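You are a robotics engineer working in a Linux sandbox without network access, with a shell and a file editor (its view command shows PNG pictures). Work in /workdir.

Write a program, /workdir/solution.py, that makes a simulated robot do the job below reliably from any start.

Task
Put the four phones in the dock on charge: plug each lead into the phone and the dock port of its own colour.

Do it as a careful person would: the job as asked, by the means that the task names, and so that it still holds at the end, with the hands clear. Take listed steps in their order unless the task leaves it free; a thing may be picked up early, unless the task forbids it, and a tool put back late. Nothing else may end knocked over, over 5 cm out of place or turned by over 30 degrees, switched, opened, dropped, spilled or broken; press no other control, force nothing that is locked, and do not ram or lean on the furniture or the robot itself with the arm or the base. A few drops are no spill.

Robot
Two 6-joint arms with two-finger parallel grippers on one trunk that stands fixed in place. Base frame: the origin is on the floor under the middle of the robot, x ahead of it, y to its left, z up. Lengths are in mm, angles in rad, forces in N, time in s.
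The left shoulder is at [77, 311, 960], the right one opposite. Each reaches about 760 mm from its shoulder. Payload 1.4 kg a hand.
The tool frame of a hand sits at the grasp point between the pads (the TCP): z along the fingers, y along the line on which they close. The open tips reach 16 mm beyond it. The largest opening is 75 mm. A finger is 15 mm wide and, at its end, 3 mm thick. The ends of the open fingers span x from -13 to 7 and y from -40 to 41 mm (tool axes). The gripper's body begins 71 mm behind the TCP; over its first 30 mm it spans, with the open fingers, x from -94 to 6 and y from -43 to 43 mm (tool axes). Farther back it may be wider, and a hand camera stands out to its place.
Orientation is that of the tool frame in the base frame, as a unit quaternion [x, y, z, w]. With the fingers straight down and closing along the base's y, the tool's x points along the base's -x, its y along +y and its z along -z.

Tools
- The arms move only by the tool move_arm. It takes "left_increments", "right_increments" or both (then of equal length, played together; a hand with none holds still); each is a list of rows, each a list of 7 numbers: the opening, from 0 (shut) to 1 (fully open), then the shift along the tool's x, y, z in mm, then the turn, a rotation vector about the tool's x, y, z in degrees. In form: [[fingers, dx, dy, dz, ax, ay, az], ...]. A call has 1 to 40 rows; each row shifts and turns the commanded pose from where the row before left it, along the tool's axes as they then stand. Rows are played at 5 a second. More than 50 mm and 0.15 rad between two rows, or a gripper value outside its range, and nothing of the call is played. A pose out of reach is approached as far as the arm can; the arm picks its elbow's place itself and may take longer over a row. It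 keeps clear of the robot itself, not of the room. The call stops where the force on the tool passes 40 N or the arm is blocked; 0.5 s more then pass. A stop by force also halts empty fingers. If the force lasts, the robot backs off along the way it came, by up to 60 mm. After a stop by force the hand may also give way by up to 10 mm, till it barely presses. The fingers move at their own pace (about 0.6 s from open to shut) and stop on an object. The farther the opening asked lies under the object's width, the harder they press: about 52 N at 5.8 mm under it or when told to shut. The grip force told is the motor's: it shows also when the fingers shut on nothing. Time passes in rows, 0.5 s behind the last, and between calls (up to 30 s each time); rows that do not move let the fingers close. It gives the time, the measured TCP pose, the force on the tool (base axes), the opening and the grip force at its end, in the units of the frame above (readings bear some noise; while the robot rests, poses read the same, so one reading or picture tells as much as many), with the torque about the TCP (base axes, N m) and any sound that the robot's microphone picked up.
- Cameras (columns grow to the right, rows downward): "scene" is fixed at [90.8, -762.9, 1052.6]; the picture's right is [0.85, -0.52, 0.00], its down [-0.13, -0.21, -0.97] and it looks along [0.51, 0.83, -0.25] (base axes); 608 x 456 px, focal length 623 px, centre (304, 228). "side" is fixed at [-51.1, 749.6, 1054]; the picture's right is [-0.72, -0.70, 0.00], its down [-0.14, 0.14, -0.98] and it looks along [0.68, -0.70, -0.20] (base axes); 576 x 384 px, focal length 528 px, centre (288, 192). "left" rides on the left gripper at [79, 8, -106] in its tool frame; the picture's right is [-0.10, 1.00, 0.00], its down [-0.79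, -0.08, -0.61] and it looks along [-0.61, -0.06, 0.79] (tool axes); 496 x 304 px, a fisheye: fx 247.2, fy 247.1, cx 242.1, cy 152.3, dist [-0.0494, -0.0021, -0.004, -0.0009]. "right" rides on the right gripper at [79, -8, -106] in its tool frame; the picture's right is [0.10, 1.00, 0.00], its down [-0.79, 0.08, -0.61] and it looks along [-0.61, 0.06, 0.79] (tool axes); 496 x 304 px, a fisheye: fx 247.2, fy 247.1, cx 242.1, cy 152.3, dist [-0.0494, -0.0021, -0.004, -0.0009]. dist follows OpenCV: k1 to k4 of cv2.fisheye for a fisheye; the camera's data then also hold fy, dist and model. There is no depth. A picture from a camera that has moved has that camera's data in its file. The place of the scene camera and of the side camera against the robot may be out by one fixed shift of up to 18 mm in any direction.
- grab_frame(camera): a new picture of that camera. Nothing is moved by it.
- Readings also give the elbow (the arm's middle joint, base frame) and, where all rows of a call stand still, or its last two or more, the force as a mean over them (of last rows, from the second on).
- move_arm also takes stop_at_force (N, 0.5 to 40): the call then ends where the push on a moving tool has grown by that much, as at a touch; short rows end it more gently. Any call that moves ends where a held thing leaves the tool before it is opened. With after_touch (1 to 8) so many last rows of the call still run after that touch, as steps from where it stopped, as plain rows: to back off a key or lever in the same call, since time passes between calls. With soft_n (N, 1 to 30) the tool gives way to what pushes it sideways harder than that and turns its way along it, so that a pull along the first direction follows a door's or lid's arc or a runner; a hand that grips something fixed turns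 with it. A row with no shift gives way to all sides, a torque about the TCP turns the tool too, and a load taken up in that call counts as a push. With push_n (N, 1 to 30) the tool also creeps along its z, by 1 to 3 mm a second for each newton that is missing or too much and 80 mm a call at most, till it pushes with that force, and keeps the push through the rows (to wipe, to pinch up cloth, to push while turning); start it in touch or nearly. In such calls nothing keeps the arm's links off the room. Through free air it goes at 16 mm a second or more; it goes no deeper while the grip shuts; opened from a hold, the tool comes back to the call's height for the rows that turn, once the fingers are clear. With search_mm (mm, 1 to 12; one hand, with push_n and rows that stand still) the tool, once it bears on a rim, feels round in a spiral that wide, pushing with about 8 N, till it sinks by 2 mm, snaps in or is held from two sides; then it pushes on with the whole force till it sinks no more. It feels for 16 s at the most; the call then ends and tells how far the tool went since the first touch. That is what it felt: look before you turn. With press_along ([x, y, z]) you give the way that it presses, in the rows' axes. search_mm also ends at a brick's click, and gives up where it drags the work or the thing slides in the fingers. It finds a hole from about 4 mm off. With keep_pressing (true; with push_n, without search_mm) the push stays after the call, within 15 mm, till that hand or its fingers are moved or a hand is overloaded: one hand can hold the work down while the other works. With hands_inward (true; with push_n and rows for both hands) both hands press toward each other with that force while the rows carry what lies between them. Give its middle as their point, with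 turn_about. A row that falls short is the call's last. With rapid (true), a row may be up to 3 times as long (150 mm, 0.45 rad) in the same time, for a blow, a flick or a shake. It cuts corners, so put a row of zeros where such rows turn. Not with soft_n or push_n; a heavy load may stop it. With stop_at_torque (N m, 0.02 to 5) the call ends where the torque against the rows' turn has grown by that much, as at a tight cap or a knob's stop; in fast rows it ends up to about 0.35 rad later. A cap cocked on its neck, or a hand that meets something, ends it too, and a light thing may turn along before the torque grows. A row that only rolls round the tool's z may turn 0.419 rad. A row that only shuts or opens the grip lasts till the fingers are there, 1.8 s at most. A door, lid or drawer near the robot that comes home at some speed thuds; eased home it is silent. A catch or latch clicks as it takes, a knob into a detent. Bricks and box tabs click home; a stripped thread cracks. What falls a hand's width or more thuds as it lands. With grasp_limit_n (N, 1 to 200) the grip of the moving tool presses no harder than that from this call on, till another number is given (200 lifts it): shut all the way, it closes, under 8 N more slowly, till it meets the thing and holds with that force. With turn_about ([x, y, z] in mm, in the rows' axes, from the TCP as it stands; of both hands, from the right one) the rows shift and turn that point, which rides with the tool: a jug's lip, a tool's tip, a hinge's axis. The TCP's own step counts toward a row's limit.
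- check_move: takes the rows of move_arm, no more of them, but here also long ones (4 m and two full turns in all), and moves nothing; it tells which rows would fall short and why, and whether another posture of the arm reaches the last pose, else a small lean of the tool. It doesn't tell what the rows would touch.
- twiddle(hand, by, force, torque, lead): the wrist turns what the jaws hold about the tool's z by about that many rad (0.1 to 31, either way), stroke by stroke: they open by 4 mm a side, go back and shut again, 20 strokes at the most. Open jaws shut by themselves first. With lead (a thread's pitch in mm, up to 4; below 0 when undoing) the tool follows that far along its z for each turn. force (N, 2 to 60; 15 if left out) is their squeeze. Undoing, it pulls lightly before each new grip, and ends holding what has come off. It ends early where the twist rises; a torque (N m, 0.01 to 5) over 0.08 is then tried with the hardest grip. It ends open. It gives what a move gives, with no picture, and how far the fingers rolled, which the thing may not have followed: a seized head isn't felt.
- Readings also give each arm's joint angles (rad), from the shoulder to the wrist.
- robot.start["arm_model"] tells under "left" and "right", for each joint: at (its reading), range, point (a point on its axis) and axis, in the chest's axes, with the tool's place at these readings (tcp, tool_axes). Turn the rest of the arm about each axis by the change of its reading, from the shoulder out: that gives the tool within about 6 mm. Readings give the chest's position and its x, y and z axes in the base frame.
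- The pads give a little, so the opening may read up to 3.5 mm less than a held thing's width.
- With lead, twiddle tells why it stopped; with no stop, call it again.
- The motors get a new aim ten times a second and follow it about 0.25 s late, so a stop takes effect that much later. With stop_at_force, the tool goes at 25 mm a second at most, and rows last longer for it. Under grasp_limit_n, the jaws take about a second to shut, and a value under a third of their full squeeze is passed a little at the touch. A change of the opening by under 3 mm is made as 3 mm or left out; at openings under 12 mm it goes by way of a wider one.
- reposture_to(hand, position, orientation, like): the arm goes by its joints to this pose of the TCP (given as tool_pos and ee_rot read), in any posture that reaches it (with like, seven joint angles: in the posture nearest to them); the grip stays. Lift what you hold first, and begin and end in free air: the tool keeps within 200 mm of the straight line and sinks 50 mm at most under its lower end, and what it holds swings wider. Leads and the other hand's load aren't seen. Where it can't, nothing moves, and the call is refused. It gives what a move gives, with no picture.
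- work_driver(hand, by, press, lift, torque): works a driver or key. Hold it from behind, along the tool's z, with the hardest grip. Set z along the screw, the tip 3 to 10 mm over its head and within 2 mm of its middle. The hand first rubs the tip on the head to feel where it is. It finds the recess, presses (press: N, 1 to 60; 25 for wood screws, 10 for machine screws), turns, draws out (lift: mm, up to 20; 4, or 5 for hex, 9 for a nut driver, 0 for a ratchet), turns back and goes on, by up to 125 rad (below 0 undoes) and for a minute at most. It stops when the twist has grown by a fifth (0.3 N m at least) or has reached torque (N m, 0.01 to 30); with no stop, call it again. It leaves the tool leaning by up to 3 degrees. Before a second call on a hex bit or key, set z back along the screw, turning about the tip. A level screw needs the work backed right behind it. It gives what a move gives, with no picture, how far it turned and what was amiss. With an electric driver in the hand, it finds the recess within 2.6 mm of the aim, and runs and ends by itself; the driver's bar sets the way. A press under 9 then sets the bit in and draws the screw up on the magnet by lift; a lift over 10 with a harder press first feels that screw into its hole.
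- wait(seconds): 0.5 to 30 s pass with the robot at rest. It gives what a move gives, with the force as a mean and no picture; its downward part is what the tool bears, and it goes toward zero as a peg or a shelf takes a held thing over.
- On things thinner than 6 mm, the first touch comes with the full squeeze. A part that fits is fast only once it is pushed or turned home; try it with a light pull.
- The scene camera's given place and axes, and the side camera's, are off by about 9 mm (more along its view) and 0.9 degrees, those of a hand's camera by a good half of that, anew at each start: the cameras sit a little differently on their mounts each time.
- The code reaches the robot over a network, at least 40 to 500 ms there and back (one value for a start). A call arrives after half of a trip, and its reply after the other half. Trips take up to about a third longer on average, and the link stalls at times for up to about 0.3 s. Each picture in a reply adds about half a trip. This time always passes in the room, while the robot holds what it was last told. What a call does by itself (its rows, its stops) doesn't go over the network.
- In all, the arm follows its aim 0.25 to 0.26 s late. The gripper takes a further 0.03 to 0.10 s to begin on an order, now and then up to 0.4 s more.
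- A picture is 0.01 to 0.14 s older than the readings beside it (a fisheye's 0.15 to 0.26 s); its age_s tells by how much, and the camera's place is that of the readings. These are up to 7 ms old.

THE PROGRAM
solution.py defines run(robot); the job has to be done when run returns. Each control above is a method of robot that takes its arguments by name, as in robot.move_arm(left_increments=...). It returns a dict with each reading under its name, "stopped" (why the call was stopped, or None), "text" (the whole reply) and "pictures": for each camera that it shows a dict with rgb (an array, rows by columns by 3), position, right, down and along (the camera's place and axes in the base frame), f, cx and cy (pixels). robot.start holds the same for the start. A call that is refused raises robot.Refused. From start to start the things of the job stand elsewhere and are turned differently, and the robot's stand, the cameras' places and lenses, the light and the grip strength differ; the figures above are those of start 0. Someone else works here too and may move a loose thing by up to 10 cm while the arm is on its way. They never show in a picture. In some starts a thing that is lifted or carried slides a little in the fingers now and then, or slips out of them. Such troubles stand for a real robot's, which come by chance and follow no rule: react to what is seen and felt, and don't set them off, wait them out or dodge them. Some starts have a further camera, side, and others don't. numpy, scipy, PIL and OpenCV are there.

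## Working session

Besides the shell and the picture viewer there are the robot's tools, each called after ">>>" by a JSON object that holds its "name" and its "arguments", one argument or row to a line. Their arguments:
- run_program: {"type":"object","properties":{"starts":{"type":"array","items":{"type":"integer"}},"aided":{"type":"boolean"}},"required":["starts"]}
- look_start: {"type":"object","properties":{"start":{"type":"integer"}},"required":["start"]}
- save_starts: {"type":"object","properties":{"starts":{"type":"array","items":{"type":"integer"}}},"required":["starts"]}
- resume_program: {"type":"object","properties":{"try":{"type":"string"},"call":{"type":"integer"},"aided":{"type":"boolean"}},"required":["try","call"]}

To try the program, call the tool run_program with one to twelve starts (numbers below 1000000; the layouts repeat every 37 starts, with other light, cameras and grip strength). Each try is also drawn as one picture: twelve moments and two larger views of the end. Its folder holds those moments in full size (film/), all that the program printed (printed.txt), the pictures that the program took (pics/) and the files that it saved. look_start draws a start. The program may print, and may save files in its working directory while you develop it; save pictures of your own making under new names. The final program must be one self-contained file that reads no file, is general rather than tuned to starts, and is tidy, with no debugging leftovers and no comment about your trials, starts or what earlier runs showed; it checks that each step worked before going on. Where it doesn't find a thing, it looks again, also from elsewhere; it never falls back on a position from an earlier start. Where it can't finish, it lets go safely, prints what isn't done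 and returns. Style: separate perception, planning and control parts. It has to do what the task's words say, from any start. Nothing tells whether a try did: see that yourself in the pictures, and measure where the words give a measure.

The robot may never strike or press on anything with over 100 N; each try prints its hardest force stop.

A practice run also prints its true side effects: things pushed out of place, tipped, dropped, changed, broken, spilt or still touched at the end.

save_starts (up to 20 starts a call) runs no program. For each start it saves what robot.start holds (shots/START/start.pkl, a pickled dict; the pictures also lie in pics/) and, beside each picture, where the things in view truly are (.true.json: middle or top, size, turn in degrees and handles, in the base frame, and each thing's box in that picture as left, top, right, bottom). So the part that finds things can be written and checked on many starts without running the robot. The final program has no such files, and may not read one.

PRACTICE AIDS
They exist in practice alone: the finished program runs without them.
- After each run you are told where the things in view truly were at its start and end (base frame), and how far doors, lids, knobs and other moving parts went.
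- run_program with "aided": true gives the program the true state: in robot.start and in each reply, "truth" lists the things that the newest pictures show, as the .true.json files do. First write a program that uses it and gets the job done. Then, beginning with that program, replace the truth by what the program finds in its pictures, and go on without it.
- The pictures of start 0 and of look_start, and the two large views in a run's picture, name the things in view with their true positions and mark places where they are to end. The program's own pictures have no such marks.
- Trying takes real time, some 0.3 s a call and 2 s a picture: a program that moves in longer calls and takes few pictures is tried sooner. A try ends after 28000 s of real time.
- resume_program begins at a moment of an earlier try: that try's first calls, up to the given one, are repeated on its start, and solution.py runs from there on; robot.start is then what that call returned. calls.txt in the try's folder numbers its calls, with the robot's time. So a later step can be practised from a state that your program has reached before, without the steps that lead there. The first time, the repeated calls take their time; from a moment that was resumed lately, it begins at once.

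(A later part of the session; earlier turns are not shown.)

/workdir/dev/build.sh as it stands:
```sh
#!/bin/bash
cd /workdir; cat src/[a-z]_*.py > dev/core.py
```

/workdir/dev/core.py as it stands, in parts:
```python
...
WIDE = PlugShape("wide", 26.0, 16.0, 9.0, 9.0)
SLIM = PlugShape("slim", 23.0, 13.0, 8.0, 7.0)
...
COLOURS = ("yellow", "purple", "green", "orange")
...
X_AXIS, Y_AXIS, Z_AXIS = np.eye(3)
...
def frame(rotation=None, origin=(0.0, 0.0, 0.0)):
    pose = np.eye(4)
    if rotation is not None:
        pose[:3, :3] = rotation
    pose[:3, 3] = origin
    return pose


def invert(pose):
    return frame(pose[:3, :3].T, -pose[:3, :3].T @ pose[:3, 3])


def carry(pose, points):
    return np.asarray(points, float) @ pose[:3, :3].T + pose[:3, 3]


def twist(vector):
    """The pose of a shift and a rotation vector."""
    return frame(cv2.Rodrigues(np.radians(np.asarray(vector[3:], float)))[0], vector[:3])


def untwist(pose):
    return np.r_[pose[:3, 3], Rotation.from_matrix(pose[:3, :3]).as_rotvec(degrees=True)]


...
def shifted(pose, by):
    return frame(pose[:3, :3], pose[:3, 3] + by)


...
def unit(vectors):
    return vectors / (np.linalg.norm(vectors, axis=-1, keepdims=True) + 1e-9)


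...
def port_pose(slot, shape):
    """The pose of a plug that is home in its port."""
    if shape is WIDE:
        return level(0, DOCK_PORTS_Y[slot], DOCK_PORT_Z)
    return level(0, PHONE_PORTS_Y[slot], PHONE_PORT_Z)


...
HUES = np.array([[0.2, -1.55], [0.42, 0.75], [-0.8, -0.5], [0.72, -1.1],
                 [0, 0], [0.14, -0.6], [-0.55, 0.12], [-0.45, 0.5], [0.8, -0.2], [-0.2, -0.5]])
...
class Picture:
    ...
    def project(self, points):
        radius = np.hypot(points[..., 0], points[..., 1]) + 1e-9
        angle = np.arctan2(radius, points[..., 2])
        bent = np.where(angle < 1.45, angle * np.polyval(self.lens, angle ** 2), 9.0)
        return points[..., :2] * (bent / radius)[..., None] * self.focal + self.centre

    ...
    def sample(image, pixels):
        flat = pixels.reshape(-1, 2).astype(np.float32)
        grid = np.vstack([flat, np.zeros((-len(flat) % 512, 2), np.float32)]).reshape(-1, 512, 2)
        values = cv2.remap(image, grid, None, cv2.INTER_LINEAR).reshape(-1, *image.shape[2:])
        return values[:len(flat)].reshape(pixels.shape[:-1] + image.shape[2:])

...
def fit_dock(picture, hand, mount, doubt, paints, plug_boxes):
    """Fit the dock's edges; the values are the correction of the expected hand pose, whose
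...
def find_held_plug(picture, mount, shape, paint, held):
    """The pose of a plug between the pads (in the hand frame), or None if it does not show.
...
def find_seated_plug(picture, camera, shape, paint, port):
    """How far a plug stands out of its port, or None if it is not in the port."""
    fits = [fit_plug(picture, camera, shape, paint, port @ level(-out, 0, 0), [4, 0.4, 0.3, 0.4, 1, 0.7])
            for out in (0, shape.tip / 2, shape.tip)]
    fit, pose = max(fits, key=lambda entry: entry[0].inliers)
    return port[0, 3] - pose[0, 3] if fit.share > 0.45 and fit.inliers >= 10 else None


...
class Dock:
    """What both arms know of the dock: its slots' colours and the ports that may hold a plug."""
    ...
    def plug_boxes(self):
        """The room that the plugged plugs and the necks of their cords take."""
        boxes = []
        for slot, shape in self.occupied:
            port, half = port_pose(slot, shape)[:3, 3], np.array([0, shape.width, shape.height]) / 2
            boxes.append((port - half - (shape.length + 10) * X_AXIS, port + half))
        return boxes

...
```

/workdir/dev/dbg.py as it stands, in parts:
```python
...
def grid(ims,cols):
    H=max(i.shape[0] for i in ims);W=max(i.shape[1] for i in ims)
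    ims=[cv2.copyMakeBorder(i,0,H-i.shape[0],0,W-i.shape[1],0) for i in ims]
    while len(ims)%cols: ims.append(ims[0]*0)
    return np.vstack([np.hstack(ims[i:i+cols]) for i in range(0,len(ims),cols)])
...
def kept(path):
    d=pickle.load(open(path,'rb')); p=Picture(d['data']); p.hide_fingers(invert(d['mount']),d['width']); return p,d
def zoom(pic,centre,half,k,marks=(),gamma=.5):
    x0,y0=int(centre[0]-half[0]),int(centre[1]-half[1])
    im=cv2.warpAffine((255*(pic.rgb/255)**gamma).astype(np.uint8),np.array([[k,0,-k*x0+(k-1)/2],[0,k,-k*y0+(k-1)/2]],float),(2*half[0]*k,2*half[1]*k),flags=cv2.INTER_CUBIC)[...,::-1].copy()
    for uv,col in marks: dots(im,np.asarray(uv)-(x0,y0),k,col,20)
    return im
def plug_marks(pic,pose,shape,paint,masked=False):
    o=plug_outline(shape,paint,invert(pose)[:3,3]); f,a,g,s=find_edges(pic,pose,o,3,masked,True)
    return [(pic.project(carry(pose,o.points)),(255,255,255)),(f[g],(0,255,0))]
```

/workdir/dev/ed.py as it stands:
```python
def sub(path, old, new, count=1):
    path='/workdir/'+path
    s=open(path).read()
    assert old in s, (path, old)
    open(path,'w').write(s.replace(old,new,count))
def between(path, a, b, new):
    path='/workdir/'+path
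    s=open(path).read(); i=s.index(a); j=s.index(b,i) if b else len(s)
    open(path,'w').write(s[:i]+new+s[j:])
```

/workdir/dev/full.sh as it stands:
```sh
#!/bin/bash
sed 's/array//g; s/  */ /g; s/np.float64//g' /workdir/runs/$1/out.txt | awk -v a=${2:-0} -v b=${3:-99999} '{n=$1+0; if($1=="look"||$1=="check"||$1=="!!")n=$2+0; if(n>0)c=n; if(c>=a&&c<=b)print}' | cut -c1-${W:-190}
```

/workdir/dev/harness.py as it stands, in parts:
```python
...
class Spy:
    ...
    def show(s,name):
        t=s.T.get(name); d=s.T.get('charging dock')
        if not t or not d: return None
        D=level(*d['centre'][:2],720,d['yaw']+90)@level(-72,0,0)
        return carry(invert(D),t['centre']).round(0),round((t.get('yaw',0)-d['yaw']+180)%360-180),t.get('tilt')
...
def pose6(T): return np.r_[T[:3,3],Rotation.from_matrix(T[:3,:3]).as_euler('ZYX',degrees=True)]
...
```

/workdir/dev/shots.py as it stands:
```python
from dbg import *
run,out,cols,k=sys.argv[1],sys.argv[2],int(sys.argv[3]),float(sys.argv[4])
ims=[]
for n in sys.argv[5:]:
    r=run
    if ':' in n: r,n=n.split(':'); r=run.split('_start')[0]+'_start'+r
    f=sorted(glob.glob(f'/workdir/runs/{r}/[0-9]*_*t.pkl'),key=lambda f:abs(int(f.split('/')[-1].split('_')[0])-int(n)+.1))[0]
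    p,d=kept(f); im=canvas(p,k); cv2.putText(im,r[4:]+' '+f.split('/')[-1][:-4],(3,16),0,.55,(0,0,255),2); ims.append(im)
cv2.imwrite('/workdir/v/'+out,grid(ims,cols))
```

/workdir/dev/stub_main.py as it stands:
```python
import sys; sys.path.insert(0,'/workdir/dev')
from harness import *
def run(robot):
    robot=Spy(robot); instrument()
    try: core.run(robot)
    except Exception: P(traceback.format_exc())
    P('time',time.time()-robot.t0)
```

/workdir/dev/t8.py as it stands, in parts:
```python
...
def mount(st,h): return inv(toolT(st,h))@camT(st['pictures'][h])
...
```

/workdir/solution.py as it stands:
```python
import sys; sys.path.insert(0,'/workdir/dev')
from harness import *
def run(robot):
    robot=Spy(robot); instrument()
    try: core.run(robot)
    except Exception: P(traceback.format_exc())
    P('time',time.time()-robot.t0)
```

```bash
cd /workdir; cp dev/stub_main.py solution.py; echo "y:                  -100  -50    0   50  100  150  200  250  300  350  400  450"; cat runs/024_start29/out.txt
```

```text
y:                  -100  -50    0   50  100  150  200  250  300  350  400  450
z  0 yaw -90 tilt  0   --   -- 424j 311j 229b 229b 229b 229b 229b 229b 229b 246j
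z  0 yaw -90 tilt 30 404j 229b 229b 229b 229b 229b 229b 229b 229b 269j   --   --
z  0 yaw -45 tilt  0   --   -- 365j 230b 230b 230b 230b 230b 230b 230b 208b 208b
z  0 yaw -45 tilt 30   r1 271b 270b 270b 270b 270b 270b 270b 270b 242b 228b 228b
z  0 yaw   0 tilt  0   --   -- 259j 259b 258b 258b 259b 259b 259b 258b 258b 164b
z  0 yaw   0 tilt 30   r1   r1 314b 315b 315b 315b 314b 314b 314b 315b 315b 211b
z  0 yaw  45 tilt  0   -- 305j 242b 242b 242b 242b 242b 242b 242b 242b 242b 242b
z  0 yaw  45 tilt 30   --   r1 431j 302j 285b 285b 285b 285b 285b 285b 285b 285b
z  0 yaw  90 tilt  0   --   --   --   -- 338j 241j 229b 229b 229b 229b 229b 186b
z  0 yaw  90 tilt 30   --   --   --   --   --   --   -- 261j 229b 229b 229b 229b
z 22 yaw -90 tilt  0   --   --   r1 364j 229b 229b 229b 229b 229b 229b 229b 246j
z 22 yaw -90 tilt 15   r1   r1 357j 229b 229b 229b 229b 229b 229b 229b 250j 341j
z 22 yaw -90 tilt 23   r1 409j 258j 229b 229b 229b 229b 229b 229b 229b 309j   --
z 22 yaw -90 tilt 30   r1 277j 229b 229b 229b 229b 229b 229b 229b 269j   --   --
z 22 yaw -45 tilt  0   --   -- 390j 267j 208b 208b 208b 208b 208b 208b 208b 208b
z 22 yaw -45 tilt 15   r1   r1 332j 253b 253b 253b 253b 253b 253b 247b 222b 222b
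z 22 yaw -45 tilt 23   r1 429j 281j 264b 264b 264b 264b 264b 264b 251b 229b 229b
z 22 yaw -45 tilt 30   r1 352j 285j 270b 270b 270b 270b 270b 270b 242b 235b 235b
z 22 yaw   0 tilt  0   --   -- 300j 164b 164b 164b 186b 196b 198b 195b 170b 164b
z 22 yaw   0 tilt 15   r1   r1 342j 292b 292b 293b 293b 293b 293b 293b 292b 188b
z 22 yaw   0 tilt 23   r1   r1 347j 305b 307b 305b 305b 305b 305b 305b 307b 201b
z 22 yaw   0 tilt 30   r1   r1 316b 315b 317b 316b 316b 316b 316b 316b 317b 211b
z 22 yaw  45 tilt  0   -- 355j 207b 207b 207b 207b 207b 206b 206b 207b 196b 157b
z 22 yaw  45 tilt 15   --   r1 375j 267b 267b 267b 267b 267b 267b 267b 267b 267b
z 22 yaw  45 tilt 23   --   r1 421j 277b 277b 277b 277b 277b 277b 277b 277b 277b
z 22 yaw  45 tilt 30   --   r1   r1 339j 285b 285b 285b 285b 285b 285b 285b 285b
z 22 yaw  90 tilt  0   --   --   --   -- 338j 240j 229b 229b 229b 229b 229b   ok
z 22 yaw  90 tilt 15   --   --   --   --   -- 341j 241j 229b 229b 229b 229b 226b
z 22 yaw  90 tilt 23   --   --   --   --   --   -- 309j 229b 229b 229b 229b 229b
z 22 yaw  90 tilt 30   --   --   --   --   --   --   -- 261j 229b 229b 229b 229b
z 75 yaw -90 tilt  0   --   --   r1 406j 258j 225b 225b 225b 224b 224b 224b 246j
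z 75 yaw -90 tilt 30   r1 416j 296j 228b 228b 228b 228b 228b 228b 269j   --   --
z 75 yaw -45 tilt  0   --   -- 394j 361j 205b 205b 205b 205b 205b 205b 205b 205b
z 75 yaw -45 tilt 30   r1   r1 365j 256b 256b 256b 256b 256b 256b 233b 233b 233b
z 75 yaw   0 tilt  0   --   -- 355j 204j 164b 164b 163b 206b 217b 175b 164b 164b
z 75 yaw   0 tilt 30   r1   r1   r1 329j 298b 297b 297b 297b 297b 297b 298b 200b
z 75 yaw  45 tilt  0   -- 379j 238j 205b 205b 205b 205b 205b 205b 205b 196b 138b
z 75 yaw  45 tilt 30   --   r1   r1 431j 258b 258b 258b 258b 258b 258b 258b 258b
z 75 yaw  90 tilt  0   --   --   --   -- 338j 240j 224b 224b 224b 224b 224b   ok
z 75 yaw  90 tilt 30   --   --   --   --   --   --   -- 261j 228b 228b 228b 228b
{'the arm would meet the other arm': 1, "the arm would meet the robot's body": 1, 'joint 6 at its end (1 is at the shoulder)': 1}
```

```bash
cd /workdir; bash dev/full.sh 023_start32 335 483 | grep -v "look " | cut -c1-130| head -48; sed -n 283,292p runs/023_start1/calls.txt | cut -c1-200; cat dev/x1.py
```

```text
335 picked slim w 11.8 [-0.3 -0. -0.9 0.2 -0.2 0. ] (1.0, 1.0)
 336 carry [([ -5., -251., 42.]), ([ -5., -251., 42.]), ([ -21., -250., 42.]), ([-21., -41., 42.]), ([-21., -41., 33.])]
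344 hold [ 67.3 163.4 49.6 -0.1 -9.3 0.1] [-1.8 0.3 28.1]
 345 in hand [0.1 0.2 0. ] (([-36., -45., 33.]), -1, 92)
 360 lined up [-2.4 -0.6 -0.3 0.3 0. -0.3] (167, 0.84) [-2.4 -3. 0.4] (([-24., -42., 51.]), 0, 92)
 362 tip [ 2.2 1. 2.5 -0.1 -0.8 0. ] F [-0.7 1.9 0.3] (([-20., -40., 53.]), 0, 93)
 364 tip [ 2.2 1.2 2.6 -0. -0.3 -0.3] F [-12.9 -1.8 -0.8] (([-19., -40., 54.]), 0, 93)
 366 tip [ 2.3 1.1 2.4 0.1 -0. 0.1] F [-12. 4.3 -0.3] (([-19., -41., 53.]), 0, 92)
 368 tip [ 2.3 1. 2.6 -0. 0. 0.1] F [-21. -1.7 -0.9] (([-19., -41., 54.]), 0, 92)
 369 pushed False [ 3.4 2.8 -0.9] (([-24., -43., 50.]), 0, 92)
 371 in hand [0.1 0.2 0. ] (([-37., -44., 35.]), 0, 92)
 389 lined up [-1.9 0.2 0.1 -0.1 0.1 -0. ] (164, 0.83) [-0.6 0.3 -1.6] (([-23., -42., 50.]), 0, 92)
 391 tip [ 2.3 0.6 3.2 0.1 -0.7 0. ] F [-5.7 -0.3 -0.9] (([-19., -41., 53.]), 0, 93)
 393 tip [ 2.2 0.4 2.9 0.1 -0.3 0. ] F [-13.4 -0.8 0. ] (([-20., -41., 53.]), 0, 92)
 395 tip [ 2.3 0.4 2.7 0.1 -0.2 0.3] F [-17.4 -0.8 1.9] (([-20., -41., 53.]), 0, 92)
 397 tip [2.3 0.3 2.7 0. 0. 0.3] F [-17.9 2.3 2.6] (([-20., -41., 53.]), 0, 92)
 398 pushed False [ 0.8 0.7 -0.2] (([-24., -43., 50.]), 0, 93)
 400 in hand [0. 0.1 0. ] (([-37., -45., 34.]), 0, 92)
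 422 lined up [-1.9 -0.1 -0.1 -0.3 0. -0.3] (168, 0.84) [ 2.3 2.2 -1.2] (([-24., -42., 53.]), 0, 92)
 424 tip [ 2.2 -0.2 1.2 -0.2 -0.8 -0.1] F [-4.7 -2.5 -0.7] (([-20., -42., 54.]), 0, 93)
 426 tip [ 2.2 -0.5 1. 0. -0. 0.1] F [-12.8 -1.1 0.1] (([-20., -42., 54.]), 0, 92)
 428 tip [ 2.2 -0.5 0.9 -0. 0.1 -0. ] F [-11.3 3.3 0. ] (([-20., -42., 54.]), 0, 92)
 430 tip [ 2.3 -0.5 1. -0.1 0.2 -0.1] F [-17. -1.3 -0.6] (([-20., -42., 54.]), 0, 92)
 431 pushed False [ 0. -0.7 -0.6] (([-24., -45., 50.]), 0, 92)
 433 in hand [0. 0.1 0. ] (([-36., -45., 34.]), 0, 92)
 445 lined up [-2.2 -0.5 -0. -0.2 -0.1 0.1] (170, 0.85) [ 2.1 1.6 -0.8] (([-25., -42., 49.]), 0, 92)
 447 tip [ 2.3 2. 2.9 0.4 -0.7 -0.1] F [-5.6 -2.6 -0.8] (([-20., -40., 52.]), 0, 93)
 449 tip [ 2.3 1.9 2.7 0.6 0. -0. ] F [-14. -3.7 -0.8] (([-20., -40., 52.]), 1, 92)
 451 tip [ 2.3 1.8 2.5 0.7 0.4 -0. ] F [-14.4 2.7 3.4] (([-20., -40., 52.]), 1, 92)
 453 tip [2.3 1.7 2.4 0.6 0.5 0. ] F [-23.4 -3.1 0.5] (([-20., -40., 52.]), 1, 92)
 454 pushed False [-2. -1.6 -0.2] (([-24., -41., 49.]), 0, 92)
 456 in hand [0. 0.1 0. ] (([-37., -44., 34.]), 0, 92)
 463 lined up [-1.9 0. -0.6 -0.2 0.3 -0.2] (162, 0.83) [ 0.2 -1.4 0.7] (([-24., -40., 51.]), 0, 92)
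 465 tip [ 2.8 -0.8 0.9 -0.6 -1.2 -0.2] F [-1.9 0.1 -1.1] (([-20., -41., 52.]), 0, 93)
 467 tip [ 3.8 -1.3 -0.8 -0.3 -0.6 -0.6] F [-8. 2. -2.5] (([-19., -41., 50.]), 0, 93)
 469 tip [ 5.3 -1.8 1.8 -0.6 -0.5 -0.6] F [-15.5 -2.6 -1.6] (([-17., -41., 53.]), 0, 93)
 470 heard: snap
 471 pushed True [-1.8 -3.1 2.5] (([-14., -42., 50.]), 0, 92)
483 seated slim green 0.3 [0.97, 0.82, 0.39] {'wide': (([-14., -83., 22.]), 0, 90), 'slim': (([-14., -42., 50.]), 0, 92)}
== connect 3 t 409
frozen job483 at call 483
283 399.8 s grab_frame
284 401.5 s move_arm
285 401.7 s check_move
286 407.8 s move_arm
287 409.5 s move_arm
288 410.5 s move_arm
289 411.6 s move_arm
290 413.1 s move_arm
291 415.1 s move_arm
292 415.3 s check_move
# x1.py RUN slot calls...: lying plugs found in kept pictures
from dbg import *
from harness import pose6,hand6
run,slot=sys.argv[1],int(sys.argv[2]); lo,hi=map(int,sys.argv[3:5])
for f in sorted(glob.glob(f'/workdir/runs/{run}/[0-9]*t.pkl')):
    n=int(f.split('/')[-1].split('_')[0])
    if not lo<=n<=hi: continue
    p,d=kept(f); cam=d['hand']@d['mount']; dock=Dock(); dock.occupied={(s,WIDE if h=='wide' else SLIM) for s,h in d['occupied']}
    b=BenchMap(p,cam,dock.boxes(),cam[:3,3]+100*X_AXIS,220); paint=d['paints'][slot]
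    print(n,hand6(d['hand']).round(0),[(c.round(0),y) for c,y in b.plug_candidates(paint,4)],{s.name:(pose6(l.pose)[:4].round(0),round(l.quality,2)) for s,l in find_plugs(p,cam,b,paint).items()})
```

```bash
cd /workdir/dev; cat dbg.py | head -40; python x1.py 023_start5 1 170 180 | sed 's/array//g; s/np.float64//g; s/  */ /g'; python x1.py 023_start17 3 469 476| sed 's/array//g; s/np.float64//g; s/  */ /g'; python x1.py 023_start29 0 250 261| sed 's/array//g; s/np.float64//g; s/  */ /g';  python x1.py 023_start3 1 100 116| sed 's/array//g; s/np.float64//g; s/  */ /g'; python shots.py 023_start5 a.png 3 1.0 175 17:469 17:472 29:254 3:103 3:112
```

```text
import sys,pickle,json,glob,time
sys.path.insert(0,'/workdir/dev')
from core import *
np.set_printoptions(precision=2,suppress=True,linewidth=220)
def read_hand(r,h): return frame(Rotation.from_quat(r[h+'_ee_rot']).as_matrix(),r[h+'_tool_pos'])@frame(origin=TIP_CORNER)
def views(run):
    L=pickle.load(open(run+'/log.pkl','rb')); out=[]; TT={}
    for k,r in L:
        for t in r.get('truth',[]): TT.setdefault(t['name'],t)
        if k!='pic': last=r; continue
        for c,p in r['pictures'].items():
            if c in('left','right'): out.append((c,p,last))
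    return L[0][1],TT,out
def true_dock(TT):
    t=TT['charging dock']; return level(*t['centre'][:2],720,t['yaw']+90)@level(-72,0,0)
def true_plug(t,shape): return level(*t['centre'][:2],720+shape.height/2,t['yaw']+90)@level((45 if shape is WIDE else 40)/2-shape.tip,0,0)
def canvas(pic,k,gamma=.7): return cv2.resize((255*(pic.rgb/255)**gamma).astype(np.uint8),None,fx=k,fy=k,interpolation=cv2.INTER_CUBIC)[...,::-1].copy()
def dots(im,uv,k,col=(255,255,255),r=12):
    for u in uv:
        if np.abs(u).max()<2000: cv2.circle(im,tuple(np.int32(((u+.5)*k-.5)*16)),r,col,-1,cv2.LINE_AA,4)
def grid(ims,cols):
    H=max(i.shape[0] for i in ims);W=max(i.shape[1] for i in ims)
    ims=[cv2.copyMakeBorder(i,0,H-i.shape[0],0,W-i.shape[1],0) for i in ims]
    while len(ims)%cols: ims.append(ims[0]*0)
    return np.vstack([np.hstack(ims[i:i+cols]) for i in range(0,len(ims),cols)])
def load_pic(path):
    d=json.load(open(path[:-4]+'.json')); d['rgb']=cv2.imread(path)[...,::-1].copy(); return Picture(d)
def kept(path):
    d=pickle.load(open(path,'rb')); p=Picture(d['data']); p.hide_fingers(invert(d['mount']),d['width']); return p,d
def zoom(pic,centre,half,k,marks=(),gamma=.5):
    x0,y0=int(centre[0]-half[0]),int(centre[1]-half[1])
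    im=cv2.warpAffine((255*(pic.rgb/255)**gamma).astype(np.uint8),np.array([[k,0,-k*x0+(k-1)/2],[0,k,-k*y0+(k-1)/2]],float),(2*half[0]*k,2*half[1]*k),flags=cv2.INTER_CUBIC)[...,::-1].copy()
    for uv,col in marks: dots(im,np.asarray(uv)-(x0,y0),k,col,20)
    return im
def plug_marks(pic,pose,shape,paint,masked=False):
    o=plug_outline(shape,paint,invert(pose)[:3,3]); f,a,g,s=find_edges(pic,pose,o,3,masked,True)
    return [(pic.project(carry(pose,o.points)),(255,255,255)),(f[g],(0,255,0))]
172 [-18. 111. 139. 0. 3. -0.] [(([ -2., 199.]), (82.5))] {}
175 [-20. 242. 140. 0. 3. -0.] [(([ -2., 198.]), (82.5))] {}
178 [-70. 40. 172. -0. 0. -0.] [(([ -3., 200.]), (82.5))] {}
469 [ -19. -195. 140. -1. 6. -0.] [(([ -36., -141.]), (-52.5))] {}
472 [ -21. -239. 141. -0. 6. -1.] [(([ -37., -139.]), (-52.5))] {}
475 [ -69. -123. 171. 0. 9. -1.] [(([ -33., -144.]), (-52.5))] {}
254 [-20. 195. 140. 0. 12. -2.] [(([-24., 185.]), (0.0))] {}
257 [-19. 240. 139. 0. 13. -2.] [] {}
260 [-70. 122. 170. -0. 13. -1.] [(([-27., 187.]), (7.5))] {}
103 [ 35. 281. 151. 0. 0. -1.] [(([-46., 169.]), (120.0))] {}
106 [107. 234. 149. 0. -9. -1.] [] {}
109 [112. 341. 148. -0. -9. -1.] [] {}
112 [-17. 112. 143. 1. 15. -1.] [(([-50., 171.]), (52.5)), (([-38., 155.]), (-90.0))] {'wide': (([-42., 180., 4., 51.]), (0.95))}
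115 [-19. 239. 140. 0. 16. -1.] [(([-40., 160.]), (-67.5)), (([-51., 170.]), (52.5))] {'wide': (([-43., 177., 4., 50.]), (0.96))}
```

View /workdir/v/a.png

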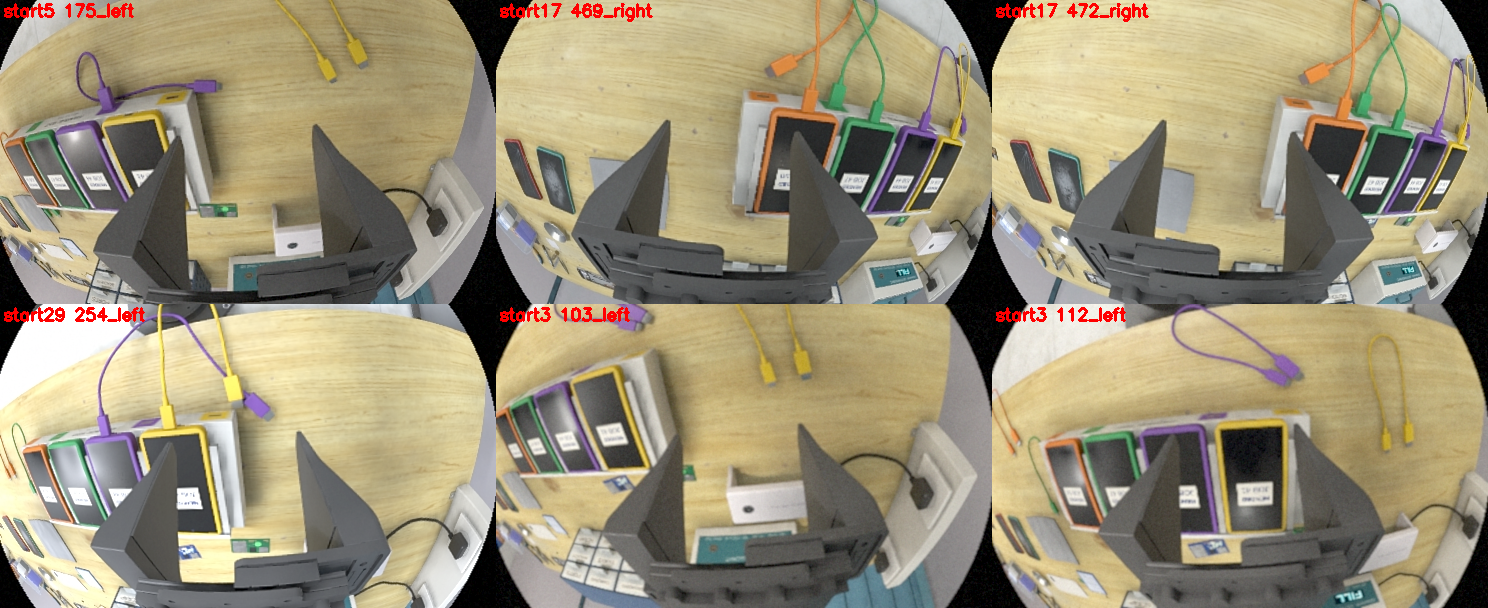

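```bash
cd /workdir/dev; cat > x2.py <<'EOF'
from dbg import *
import matplotlib; 
ims=[]
for spec in sys.argv[1:]:
    run,n,sh,col=spec.split(':'); f=glob.glob(f'/workdir/runs/{run}/{int(n):03d}_*t.pkl')[0]
    p,d=kept(f); shape=WIDE if sh=='w' else SLIM; paint=COLOURS.index(col)
    L=d['load']; o=(L[4:8].mean(0)); ex=unit(L[4]-L[0]); ey=unit(L[0]-L[2]); held=frame(np.c_[ex,ey,np.cross(ex,ey)],o)
    now=find_held_plug(p,d['mount'],shape,paint,held); print(spec,None if now is None else untwist(invert(held)@now))
    T=invert(d['mount'])@held
    pts=[[x,y,shape.height/2-.3] for x in (0.3-shape.length,-1.4) for y in (-5,0,5)]
    uv=p.project(carry(T,pts)); ims.append(zoom(p,uv.mean(0),(30,36),7,[(uv,(255,255,255))],.55))
cv2.imwrite('/workdir/v/a.png',grid(ims,4))
EOF
sed -i '/matplotlib/d' x2.py; python x2.py 023_start3:74:w:purple 023_start5:80:w:purple 023_start5:138:w:purple 023_start3:629:w:purple
```

```text
023_start3:74:w:purple [ -1.54  -0.     1.15   0.   -15.    -0.  ]
023_start5:80:w:purple [ -1.71   0.     1.05  -0.   -16.78   0.  ]
023_start5:138:w:purple [ 0.29 -0.    0.76 -0.   -0.41  0.  ]
023_start3:629:w:purple [-0.18 -0.   -0.36  0.    0.    0.  ]
```

View /workdir/v/a.png

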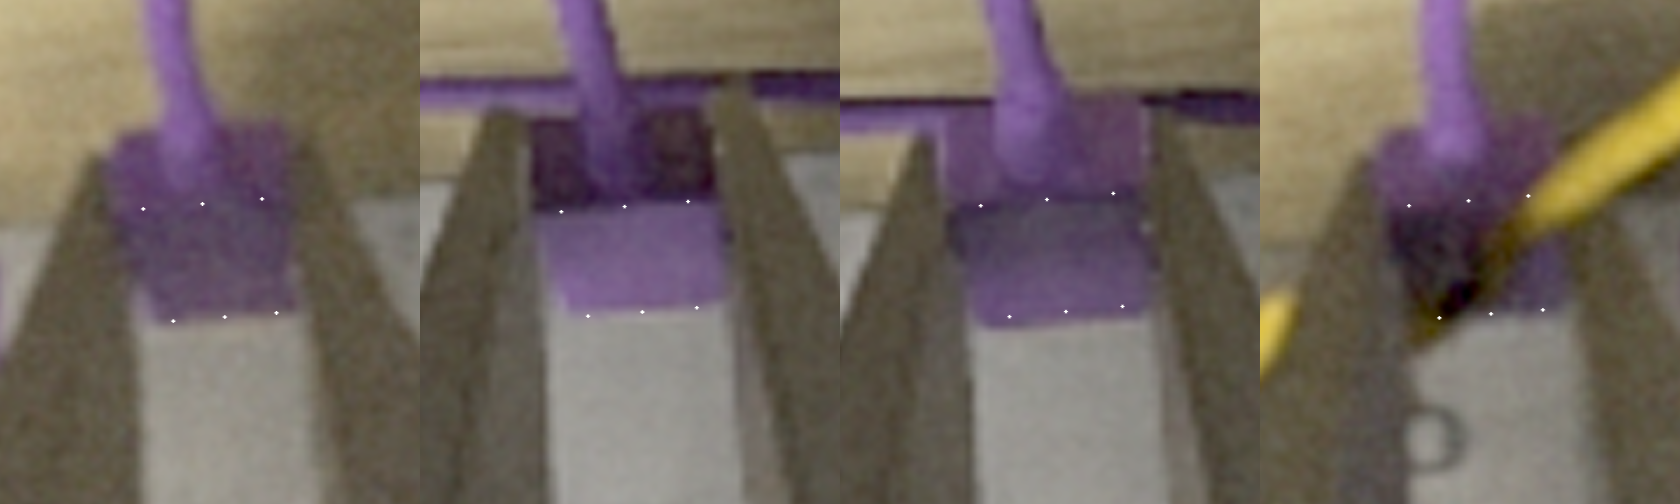

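```bash
cd /workdir/dev; cat > /tmp/e.py <<'EOF'
from ed import *
between('/workdir/src/b_perception.py','def find_held_plug(','def find_seated_plug(','''def find_held_plug(picture, mount, shape, paint, held):
    """The pose of a plug between the pads (in the hand frame), or None if it does not show.

    It was taken as held, but may have slid or tipped since. That shows in three edges: its tint
    begins at the bottom of its rear and ends at the front of its top, and the light changes
    between these two faces.
    """
    eye = carry(invert(held), mount[:3, 3])
    pivot = frame(origin=(13 - shape.length, 0, 0))
    across = unit(np.cross(Y_AXIS, eye - pivot[:3, 3]))
    offsets = np.arange(-9, 9.01, 0.1)
    tint, top = picture.hue @ unit(HUES[paint]).astype(np.float32), shape.height / 2 - 0.3
    corners = np.array([[0.3 - shape.length, 0, -top], [0.3 - shape.length, 0, top], [-1.4, 0, top]])

    def step_in(image, corner, shares):
        line = corner + np.outer(shares, shape.width * Y_AXIS)
        pixels = picture.project(carry(invert(mount) @ held, line + offsets[:, None, None] * across))
        return 10 * gaussian_filter1d(picture.sample(image, pixels).mean(axis=1), 4, order=1)

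    flanks, middle = np.array([-0.38, -0.32, -0.26, 0.26, 0.32, 0.38]), np.linspace(-0.33, 0.33, 9)
    steps = (np.minimum(step_in(tint, corners[0], flanks), 0.3),
             np.minimum(np.abs(step_in(np.log(picture.brightness + 5), corners[1], flanks)), 0.25),
             -2 * step_in(tint, corners[2], middle))
    best = (0, None, None)
    for pitch in np.arange(-30, 30.1, 0.5):
        tipped = pivot @ twist([0, 0, 0, 0, pitch, 0]) @ invert(pivot)
        bottom, rear, front = (np.interp(offsets + moved, offsets, step) for moved, step in zip((carry(tipped, corners) - corners) @ across, steps))
        score = (bottom + rear + front - (pitch / 40) ** 2) * (front > 0.2)
        if score.max() > best[0]:
            best = score.max(), pitch, offsets[score.argmax()] + (carry(tipped, corners[2]) - corners[2]) @ across
    if best[1] is None:
        return None
    tipped = pivot @ twist([0, 0, 0, 0, best[1] * np.clip(abs(best[1]) / 3 - 1, 0, 1), 0]) @ invert(pivot)
    return held @ shifted(tipped, (best[2] - (carry(tipped, corners[2]) - corners[2]) @ across) * across)


''')
EOF
PYTHONPATH=. python /tmp/e.py; cp core.py old_core.py; bash build.sh; cat > x3.py <<'EOF'
from dbg import *
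import old_core,re
from harness import pose6
rows=[]
for out in sorted(sum([glob.glob(f'/workdir/runs/{r}_start*/out.txt') for r in sys.argv[1:]],[])):
    for l in open(out):
        m=re.match(r'\s*(\d+) in hand',l)
        if not m: continue
        fs=glob.glob(out[:-7]+f'{int(m.group(1)):03d}_*t.pkl')
        if not fs: continue
        p,d=kept(fs[0]); L=d.get('load')
        if L is None or not d['truth']: continue
        shape=WIDE if np.linalg.norm(L[4]-L[0])>24 else SLIM
        o=(L[4:8].mean(0)); ex=unit(L[4]-L[0]); ey=unit(L[0]-L[2]); held=frame(np.c_[ex,ey,np.cross(ex,ey)],o)
        w=carry(d['dock']@d['hand'],o)
        name=min((k for k in d['truth'] if k.startswith(shape.name) and k.endswith('plug')),key=lambda k:np.linalg.norm(d['truth'][k]['centre']-w))
        paint=COLOURS.index(name.split()[1]); t=d['truth'][name]
        r=[]
        for f in (old_core.find_held_plug,find_held_plug):
            now=f(p,d['mount'],shape,paint,held)
            r.append([np.nan]*2 if now is None else [carry(invert(held)@now,shape.tip*X_AXIS)[2],pose6(d['hand']@now)[4]])
        rows.append(r[0]+r[1]+[90-t['tilt']])
        if not np.abs(np.array(r[0])-r[1]).max()<1.0 or abs(r[1][1]-(90-t['tilt']))>3.5: print(out.split('/')[-2],m.group(1),name,np.round(rows[-1],1))
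R=np.array(rows); print(len(R),'pitch err old',np.nanstd(R[:,1]-R[:,4]),'new',np.nanstd(R[:,3]-R[:,4]),'tip z',np.nanmean(R[:,[0,2]],0),np.nanstd(R[:,[0,2]],0))
EOF
python x3.py 018 019 020 023
```

```text
020_start5 283 slim yellow plug [  5.3 -15.1   5.3 -15.1  -6. ]
023_start17 188 wide purple plug [nan nan nan nan  0.]
023_start3 74 wide purple plug [  3.5 -14.6   3.5 -14.6   0. ]
023_start3 629 wide yellow plug [nan nan nan nan  2.]
023_start5 80 wide purple plug [  3.6 -17.2   3.6 -17.2   0. ]
023_start5 418 slim green plug [-0.2  0.5 -0.2  0.5  4. ]
77 pitch err old 3.062632119335477 new 3.062632119335477 tip z [0. 0.] [0.9 0.9]Traceback (most recent call last):
  File "/tmp/e.py", line 2, in <module>
    between('/workdir/src/b_perception.py','def find_held_plug(','def find_seated_plug(','''def find_held_plug(picture, mount, shape, paint, held):
    ~~~~~~~^^^^^^^^^^^^^^^^^^^^^^^^^^^^^^^^^^^^^^^^^^^^^^^^^^^^^^^^^^^^^^^^^^^^^^^^^^^^^^^^^^^^^^^^^^^^^^^^^^^^^^^^^^^^^^^^^^^^^^^^^^^^^^^^^^^^^^^^
        """The pose of a plug between the pads (in the hand frame), or None if it does not show.
        ^^^^^^^^^^^^^^^^^^^^^^^^^^^^^^^^^^^^^^^^^^^^^^^^^^^^^^^^^^^^^^^^^^^^^^^^^^^^^^^^^^^^^^^^
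    ...<33 lines>...
    
    
    ''')
    ^^^^
  File "/workdir/dev/ed.py", line 8, in between
    s=open(path).read(); i=s.index(a); j=s.index(b,i) if b else len(s)
      ~~~~^^^^^^
FileNotFoundError: [Errno 2] No such file or directory: '/workdir//workdir/src/b_perception.py'
```

```bash
cd /workdir/dev; cat ed.py; sed -i "s#'/workdir/src/#'src/#" /tmp/e.py; PYTHONPATH=. python /tmp/e.py; bash build.sh; python x3.py 018 019 020 023
```

```text
def sub(path, old, new, count=1):
    path='/workdir/'+path
    s=open(path).read()
    assert old in s, (path, old)
    open(path,'w').write(s.replace(old,new,count))
def between(path, a, b, new):
    path='/workdir/'+path
    s=open(path).read(); i=s.index(a); j=s.index(b,i) if b else len(s)
    open(path,'w').write(s[:i]+new+s[j:])
020_start5 283 slim yellow plug [  5.3 -15.1   5.3 -14.3  -6. ]
023_start17 188 wide purple plug [nan nan nan nan  0.]
023_start29 66 slim purple plug [-0.5  1.3 -0.2 -0.  -1. ]
023_start3 74 wide purple plug [  3.5 -14.6  -0.2   0.4   0. ]
023_start3 629 wide yellow plug [nan nan nan nan  2.]
023_start5 80 wide purple plug [  3.6 -17.2   2.2 -10.4   0. ]
023_start5 418 slim green plug [-0.2  0.5 -0.1  0.5  4. ]
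77 pitch err old 3.062632119335477 new 1.925363414483939 tip z [ 0.  -0.1] [0.9 0.8]
```

```bash
cd /workdir/dev; python - <<'EOF'
from ed import *
sub('src/b_perception.py','''        score = (bottom + rear + front - (pitch / 40) ** 2) * (front > 0.2)
''','''        likely = 0.3 * np.exp(-(pitch / 5) ** 2 - (offsets / 1.5) ** 2) - (pitch / 50) ** 2
        score = (bottom + rear + front + likely) * (front > 0.2)
''')
EOF
bash build.sh; python x3.py 018 019 020 023; bash full.sh 020_start5 270 290 | cut -c1-140;  python x2.py 020_start5:283:s:yellow 023_start5:418:s:green 023_start5:80:w:purple
```

```text
020_start5 283 slim yellow plug [  5.3 -15.1  -0.5  -3.3  -6. ]
023_start17 188 wide purple plug [nan nan nan nan  0.]
023_start29 66 slim purple plug [-0.5  1.3 -0.2 -0.  -1. ]
023_start3 74 wide purple plug [  3.5 -14.6  -0.1   0.4   0. ]
023_start3 629 wide yellow plug [nan nan nan nan  2.]
023_start5 80 wide purple plug [  3.6 -17.2  -0.2  -0.4   0. ]
023_start5 418 slim green plug [-0.2  0.5 -0.   0.5  4. ]
77 pitch err old 3.062632119335477 new 1.0621632028280825 tip z [ 0.  -0.1] [0.9 0.3]
 272 lined up [-1. 0.1 0.5 0.1 -0.1 -0.2] (186, 0.89) [-2. 0.5 1.2] (([-22., 123., 51.]), 0, 93)
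 274 tip [ 1.5 -0.2 1.8 0.1 -0.6 0.3] F [-4.7 0.1 0.6] (([-20., 123., 53.]), 0, 93)
 276 tip [ 1.6 -0.2 1.8 0. -0.1 0.2] F [-13. 1.4 -0.3] (([-19., 123., 53.]), 0, 92)
 278 tip [ 1.2 -0.2 2. 0.1 -0.4 0.4] F [-18.2 1.6 -1.3] (([-19., 123., 53.]), 0, 92)
 280 tip [ 1.6 -0.1 1.9 -0. 0.6 0. ] F [-19.3 0.2 -1. ] (([-19., 123., 53.]), 0, 92)
 281 pushed False [-0.8 0.6 0.3] (([-21., 123., 52.]), 0, 93)
 283 in hand [ 0.5 3.6 -11.8] (([-21., 127., 42.]), 1, 96)
 290 lined up [-1.5 0.2 -0.1 -0. 0.2 0.2] (199, 0.87) [-2.6 0.9 1. ] (([-23., 124., 52.]), 0, 81)
020_start5:283:s:yellow [-0.23  0.   -0.5   0.    0.    0.  ]
023_start5:418:s:green [-0.   -0.   -0.01  0.    0.    0.  ]
023_start5:80:w:purple [-0.1   0.   -0.24  0.    0.    0.  ]
```

View /workdir/v/a.png

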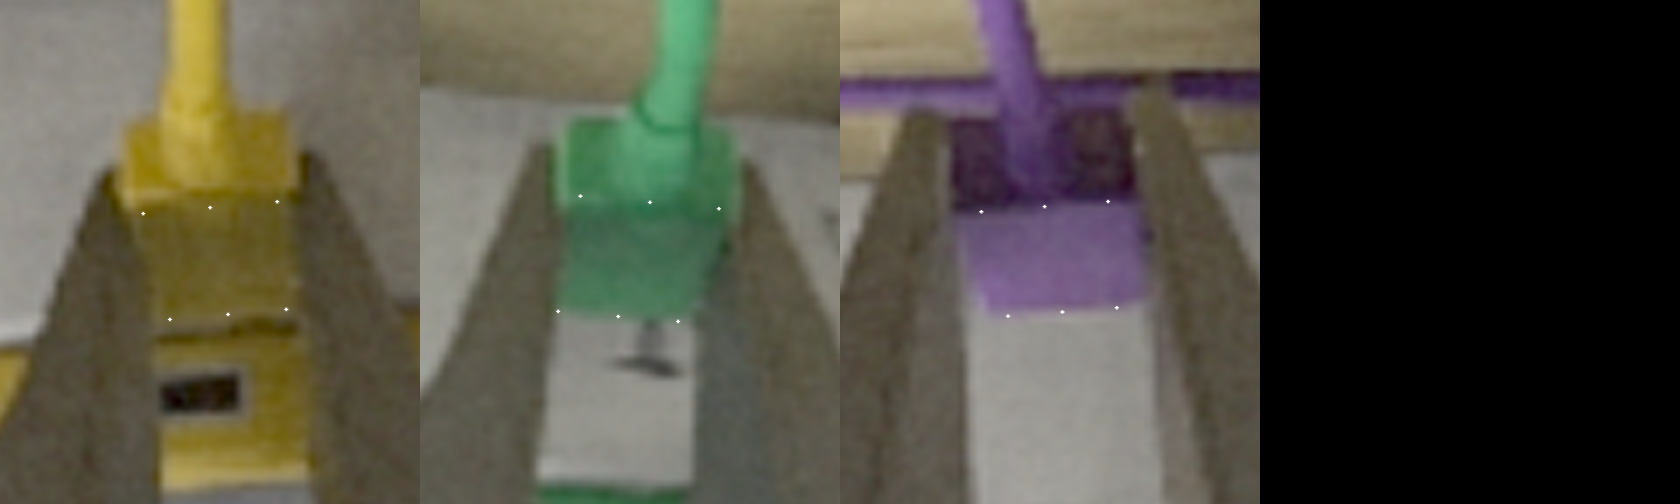

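```bash
cd /workdir/dev; cat > x4.py <<'EOF'
# x4.py RUNS... : seated readings against truth ; with env SHOW draws the worst
from dbg import *
import re,os
rows=[]; ims=[]
for out in sorted(sum([glob.glob(f'/workdir/runs/{r}_start*/out.txt') for r in sys.argv[1:]],[])):
    for l in open(out):
        m=re.match(r'(\d+) seated (\w+) (\w+) (\S+)',l)
        if not m: continue
        fs=glob.glob(out[:-7]+f'{int(m.group(1)):03d}_*t.pkl')
        if not fs: continue
        p,d=kept(fs[0]); shape=WIDE if m.group(2)=='wide' else SLIM; paint=COLOURS.index(m.group(3)); slot=list(d['paints']).index(paint)
        t=re.search(r"'%s': \(array\(\[([^\]]*)\]"%shape.name,l); t=[float(v) for v in t.group(1).split(',')] if t else [0,0,0]
        port=port_pose(slot,shape)
        dock=Dock(); dock.occupied={(s,WIDE if h=='wide' else SLIM) for s,h in d['occupied']}
        s=fit_dock(p,d['hand'],d['mount'],d['doubt']+np.diag([.25]*3+[.03]*3),d['paints'],dock.plug_boxes())
        if s is None: continue
        r=find_seated_plug(p,invert(s.pose),shape,paint,port)
        seated=abs(t[2]-port[2,3])<3 and t[0]>-16
        rows.append((shape is WIDE,seated,np.nan if r is None else r))
        if seated and (r is None or abs(r-.2)>1.5) or not seated:
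            print(out.split('/')[-2],m.group(1),shape.name,m.group(3),m.group(4),r and round(r,1),t)
            if len(ims)<12 and len(rows)%2==0:
                T=s.pose@port; uv=p.project(carry(T,[-shape.length/2,0,0]))
                ims.append(zoom(p,uv,(24,30),5,plug_marks(p,T,shape,paint)))
R=np.array(rows,float)
for w in (0,1):
    v=R[(R[:,0]==w)&(R[:,1]==1),2]; print('wide' if w else 'slim',len(v),'none',np.isnan(v).sum(),np.nanpercentile(v,[0,5,25,50,75,95,100]))
if ims: cv2.imwrite('/workdir/v/a.png',grid(ims,6))
EOF
python x4.py 023 | tail -45
```

```text
023_start1 519 slim green None None [-14.0, -42.0, 51.0]
023_start17 164 slim yellow -1.9 -1.9 [-13.0, 124.0, 50.0]
023_start17 405 wide orange None None [-41.0, -156.0, 4.0]
023_start17 466 slim orange -2.1 -2.1 [-12.0, -123.0, 51.0]
023_start17 507 slim purple 2.6 2.6 [-16.0, 41.0, 51.0]
023_start17 510 slim purple 2.5 2.5 [-16.0, 41.0, 51.0]
023_start17 513 slim purple 2.6 2.6 [-16.0, 41.0, 51.0]
023_start17 576 wide orange 5.7 5.7 [-36.0, -149.0, 4.0]
023_start17 579 wide orange None None [-36.0, -149.0, 4.0]
023_start17 582 wide orange None None [-36.0, -149.0, 4.0]
023_start17 723 slim orange -1.5 -1.5 [-15.0, -121.0, 51.0]
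023_start17 726 wide orange 5.9 5.9 [-36.0, -149.0, 4.0]
023_start17 729 wide orange None None [-36.0, -149.0, 4.0]
023_start17 732 wide orange None None [-36.0, -149.0, 4.0]
023_start17 798 slim yellow -2.2 -2.2 [-14.0, 123.0, 50.0]
023_start17 818 slim orange -1.6 -1.6 [-16.0, -121.0, 51.0]
023_start17 821 wide orange None None [-37.0, -149.0, 4.0]
023_start17 824 wide orange None None [-37.0, -149.0, 4.0]
023_start17 827 wide orange 0.5 0.5 [-37.0, -149.0, 4.0]
023_start29 157 slim yellow -2.0 -2.0 [-13.0, 124.0, 51.0]
023_start29 444 slim orange -2.3 -2.3 [-14.0, -124.0, 51.0]
023_start29 479 slim yellow -2.0 -2.0 [-14.0, 123.0, 51.0]
023_start29 490 slim orange -2.2 -2.1 [-14.0, -124.0, 51.0]
023_start29 573 slim yellow -1.8 -1.8 [-14.0, 123.0, 51.0]
023_start29 584 slim orange -2.0 -2.0 [-14.0, -124.0, 51.0]
023_start29 675 slim orange -2.2 -2.2 [-14.0, -124.0, 51.0]
023_start3 264 wide yellow -2.2 -2.2 [-15.0, 164.0, 21.0]
023_start3 444 wide yellow -2.3 -2.3 [-15.0, 164.0, 22.0]
023_start3 482 wide yellow -2.1 -2.1 [-15.0, 164.0, 22.0]
023_start3 490 slim orange -1.9 -1.9 [-13.0, -125.0, 51.0]
023_start3 679 slim yellow 1.9 1.9 [-16.0, 121.0, 50.0]
023_start3 682 wide yellow None None [-15.0, 46.0, 9.0]
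023_start3 685 wide yellow None None [-15.0, 46.0, 9.0]
023_start3 688 wide yellow None None [-15.0, 46.0, 9.0]
023_start32 646 slim yellow -2.1 -2.1 [-14.0, 124.0, 51.0]
023_start32 649 wide yellow -1.1 -1.3 [-14.0, 164.0, 22.0]
023_start32 652 wide purple -2.6 -2.6 [-14.0, 82.0, 22.0]
023_start32 701 slim yellow -2.1 -2.0 [-14.0, 124.0, 51.0]
023_start5 276 slim yellow -2.5 -2.5 [-12.0, 125.0, 51.0]
023_start5 569 slim orange -2.2 -2.2 [-15.0, -124.0, 51.0]
023_start5 607 slim yellow -2.1 -2.1 [-12.0, 124.0, 51.0]
023_start5 624 slim orange -2.1 -2.1 [-15.0, -124.0, 51.0]
023_start5 679 slim orange -2.1 -2.1 [-15.0, -124.0, 51.0]
slim 83 none 1 [-2.56 -2.18 -0.72  0.24  0.4   0.88  1.11]
wide 64 none 0 [-2.64 -2.09  0.11  0.37  0.58  1.03  1.47]
```

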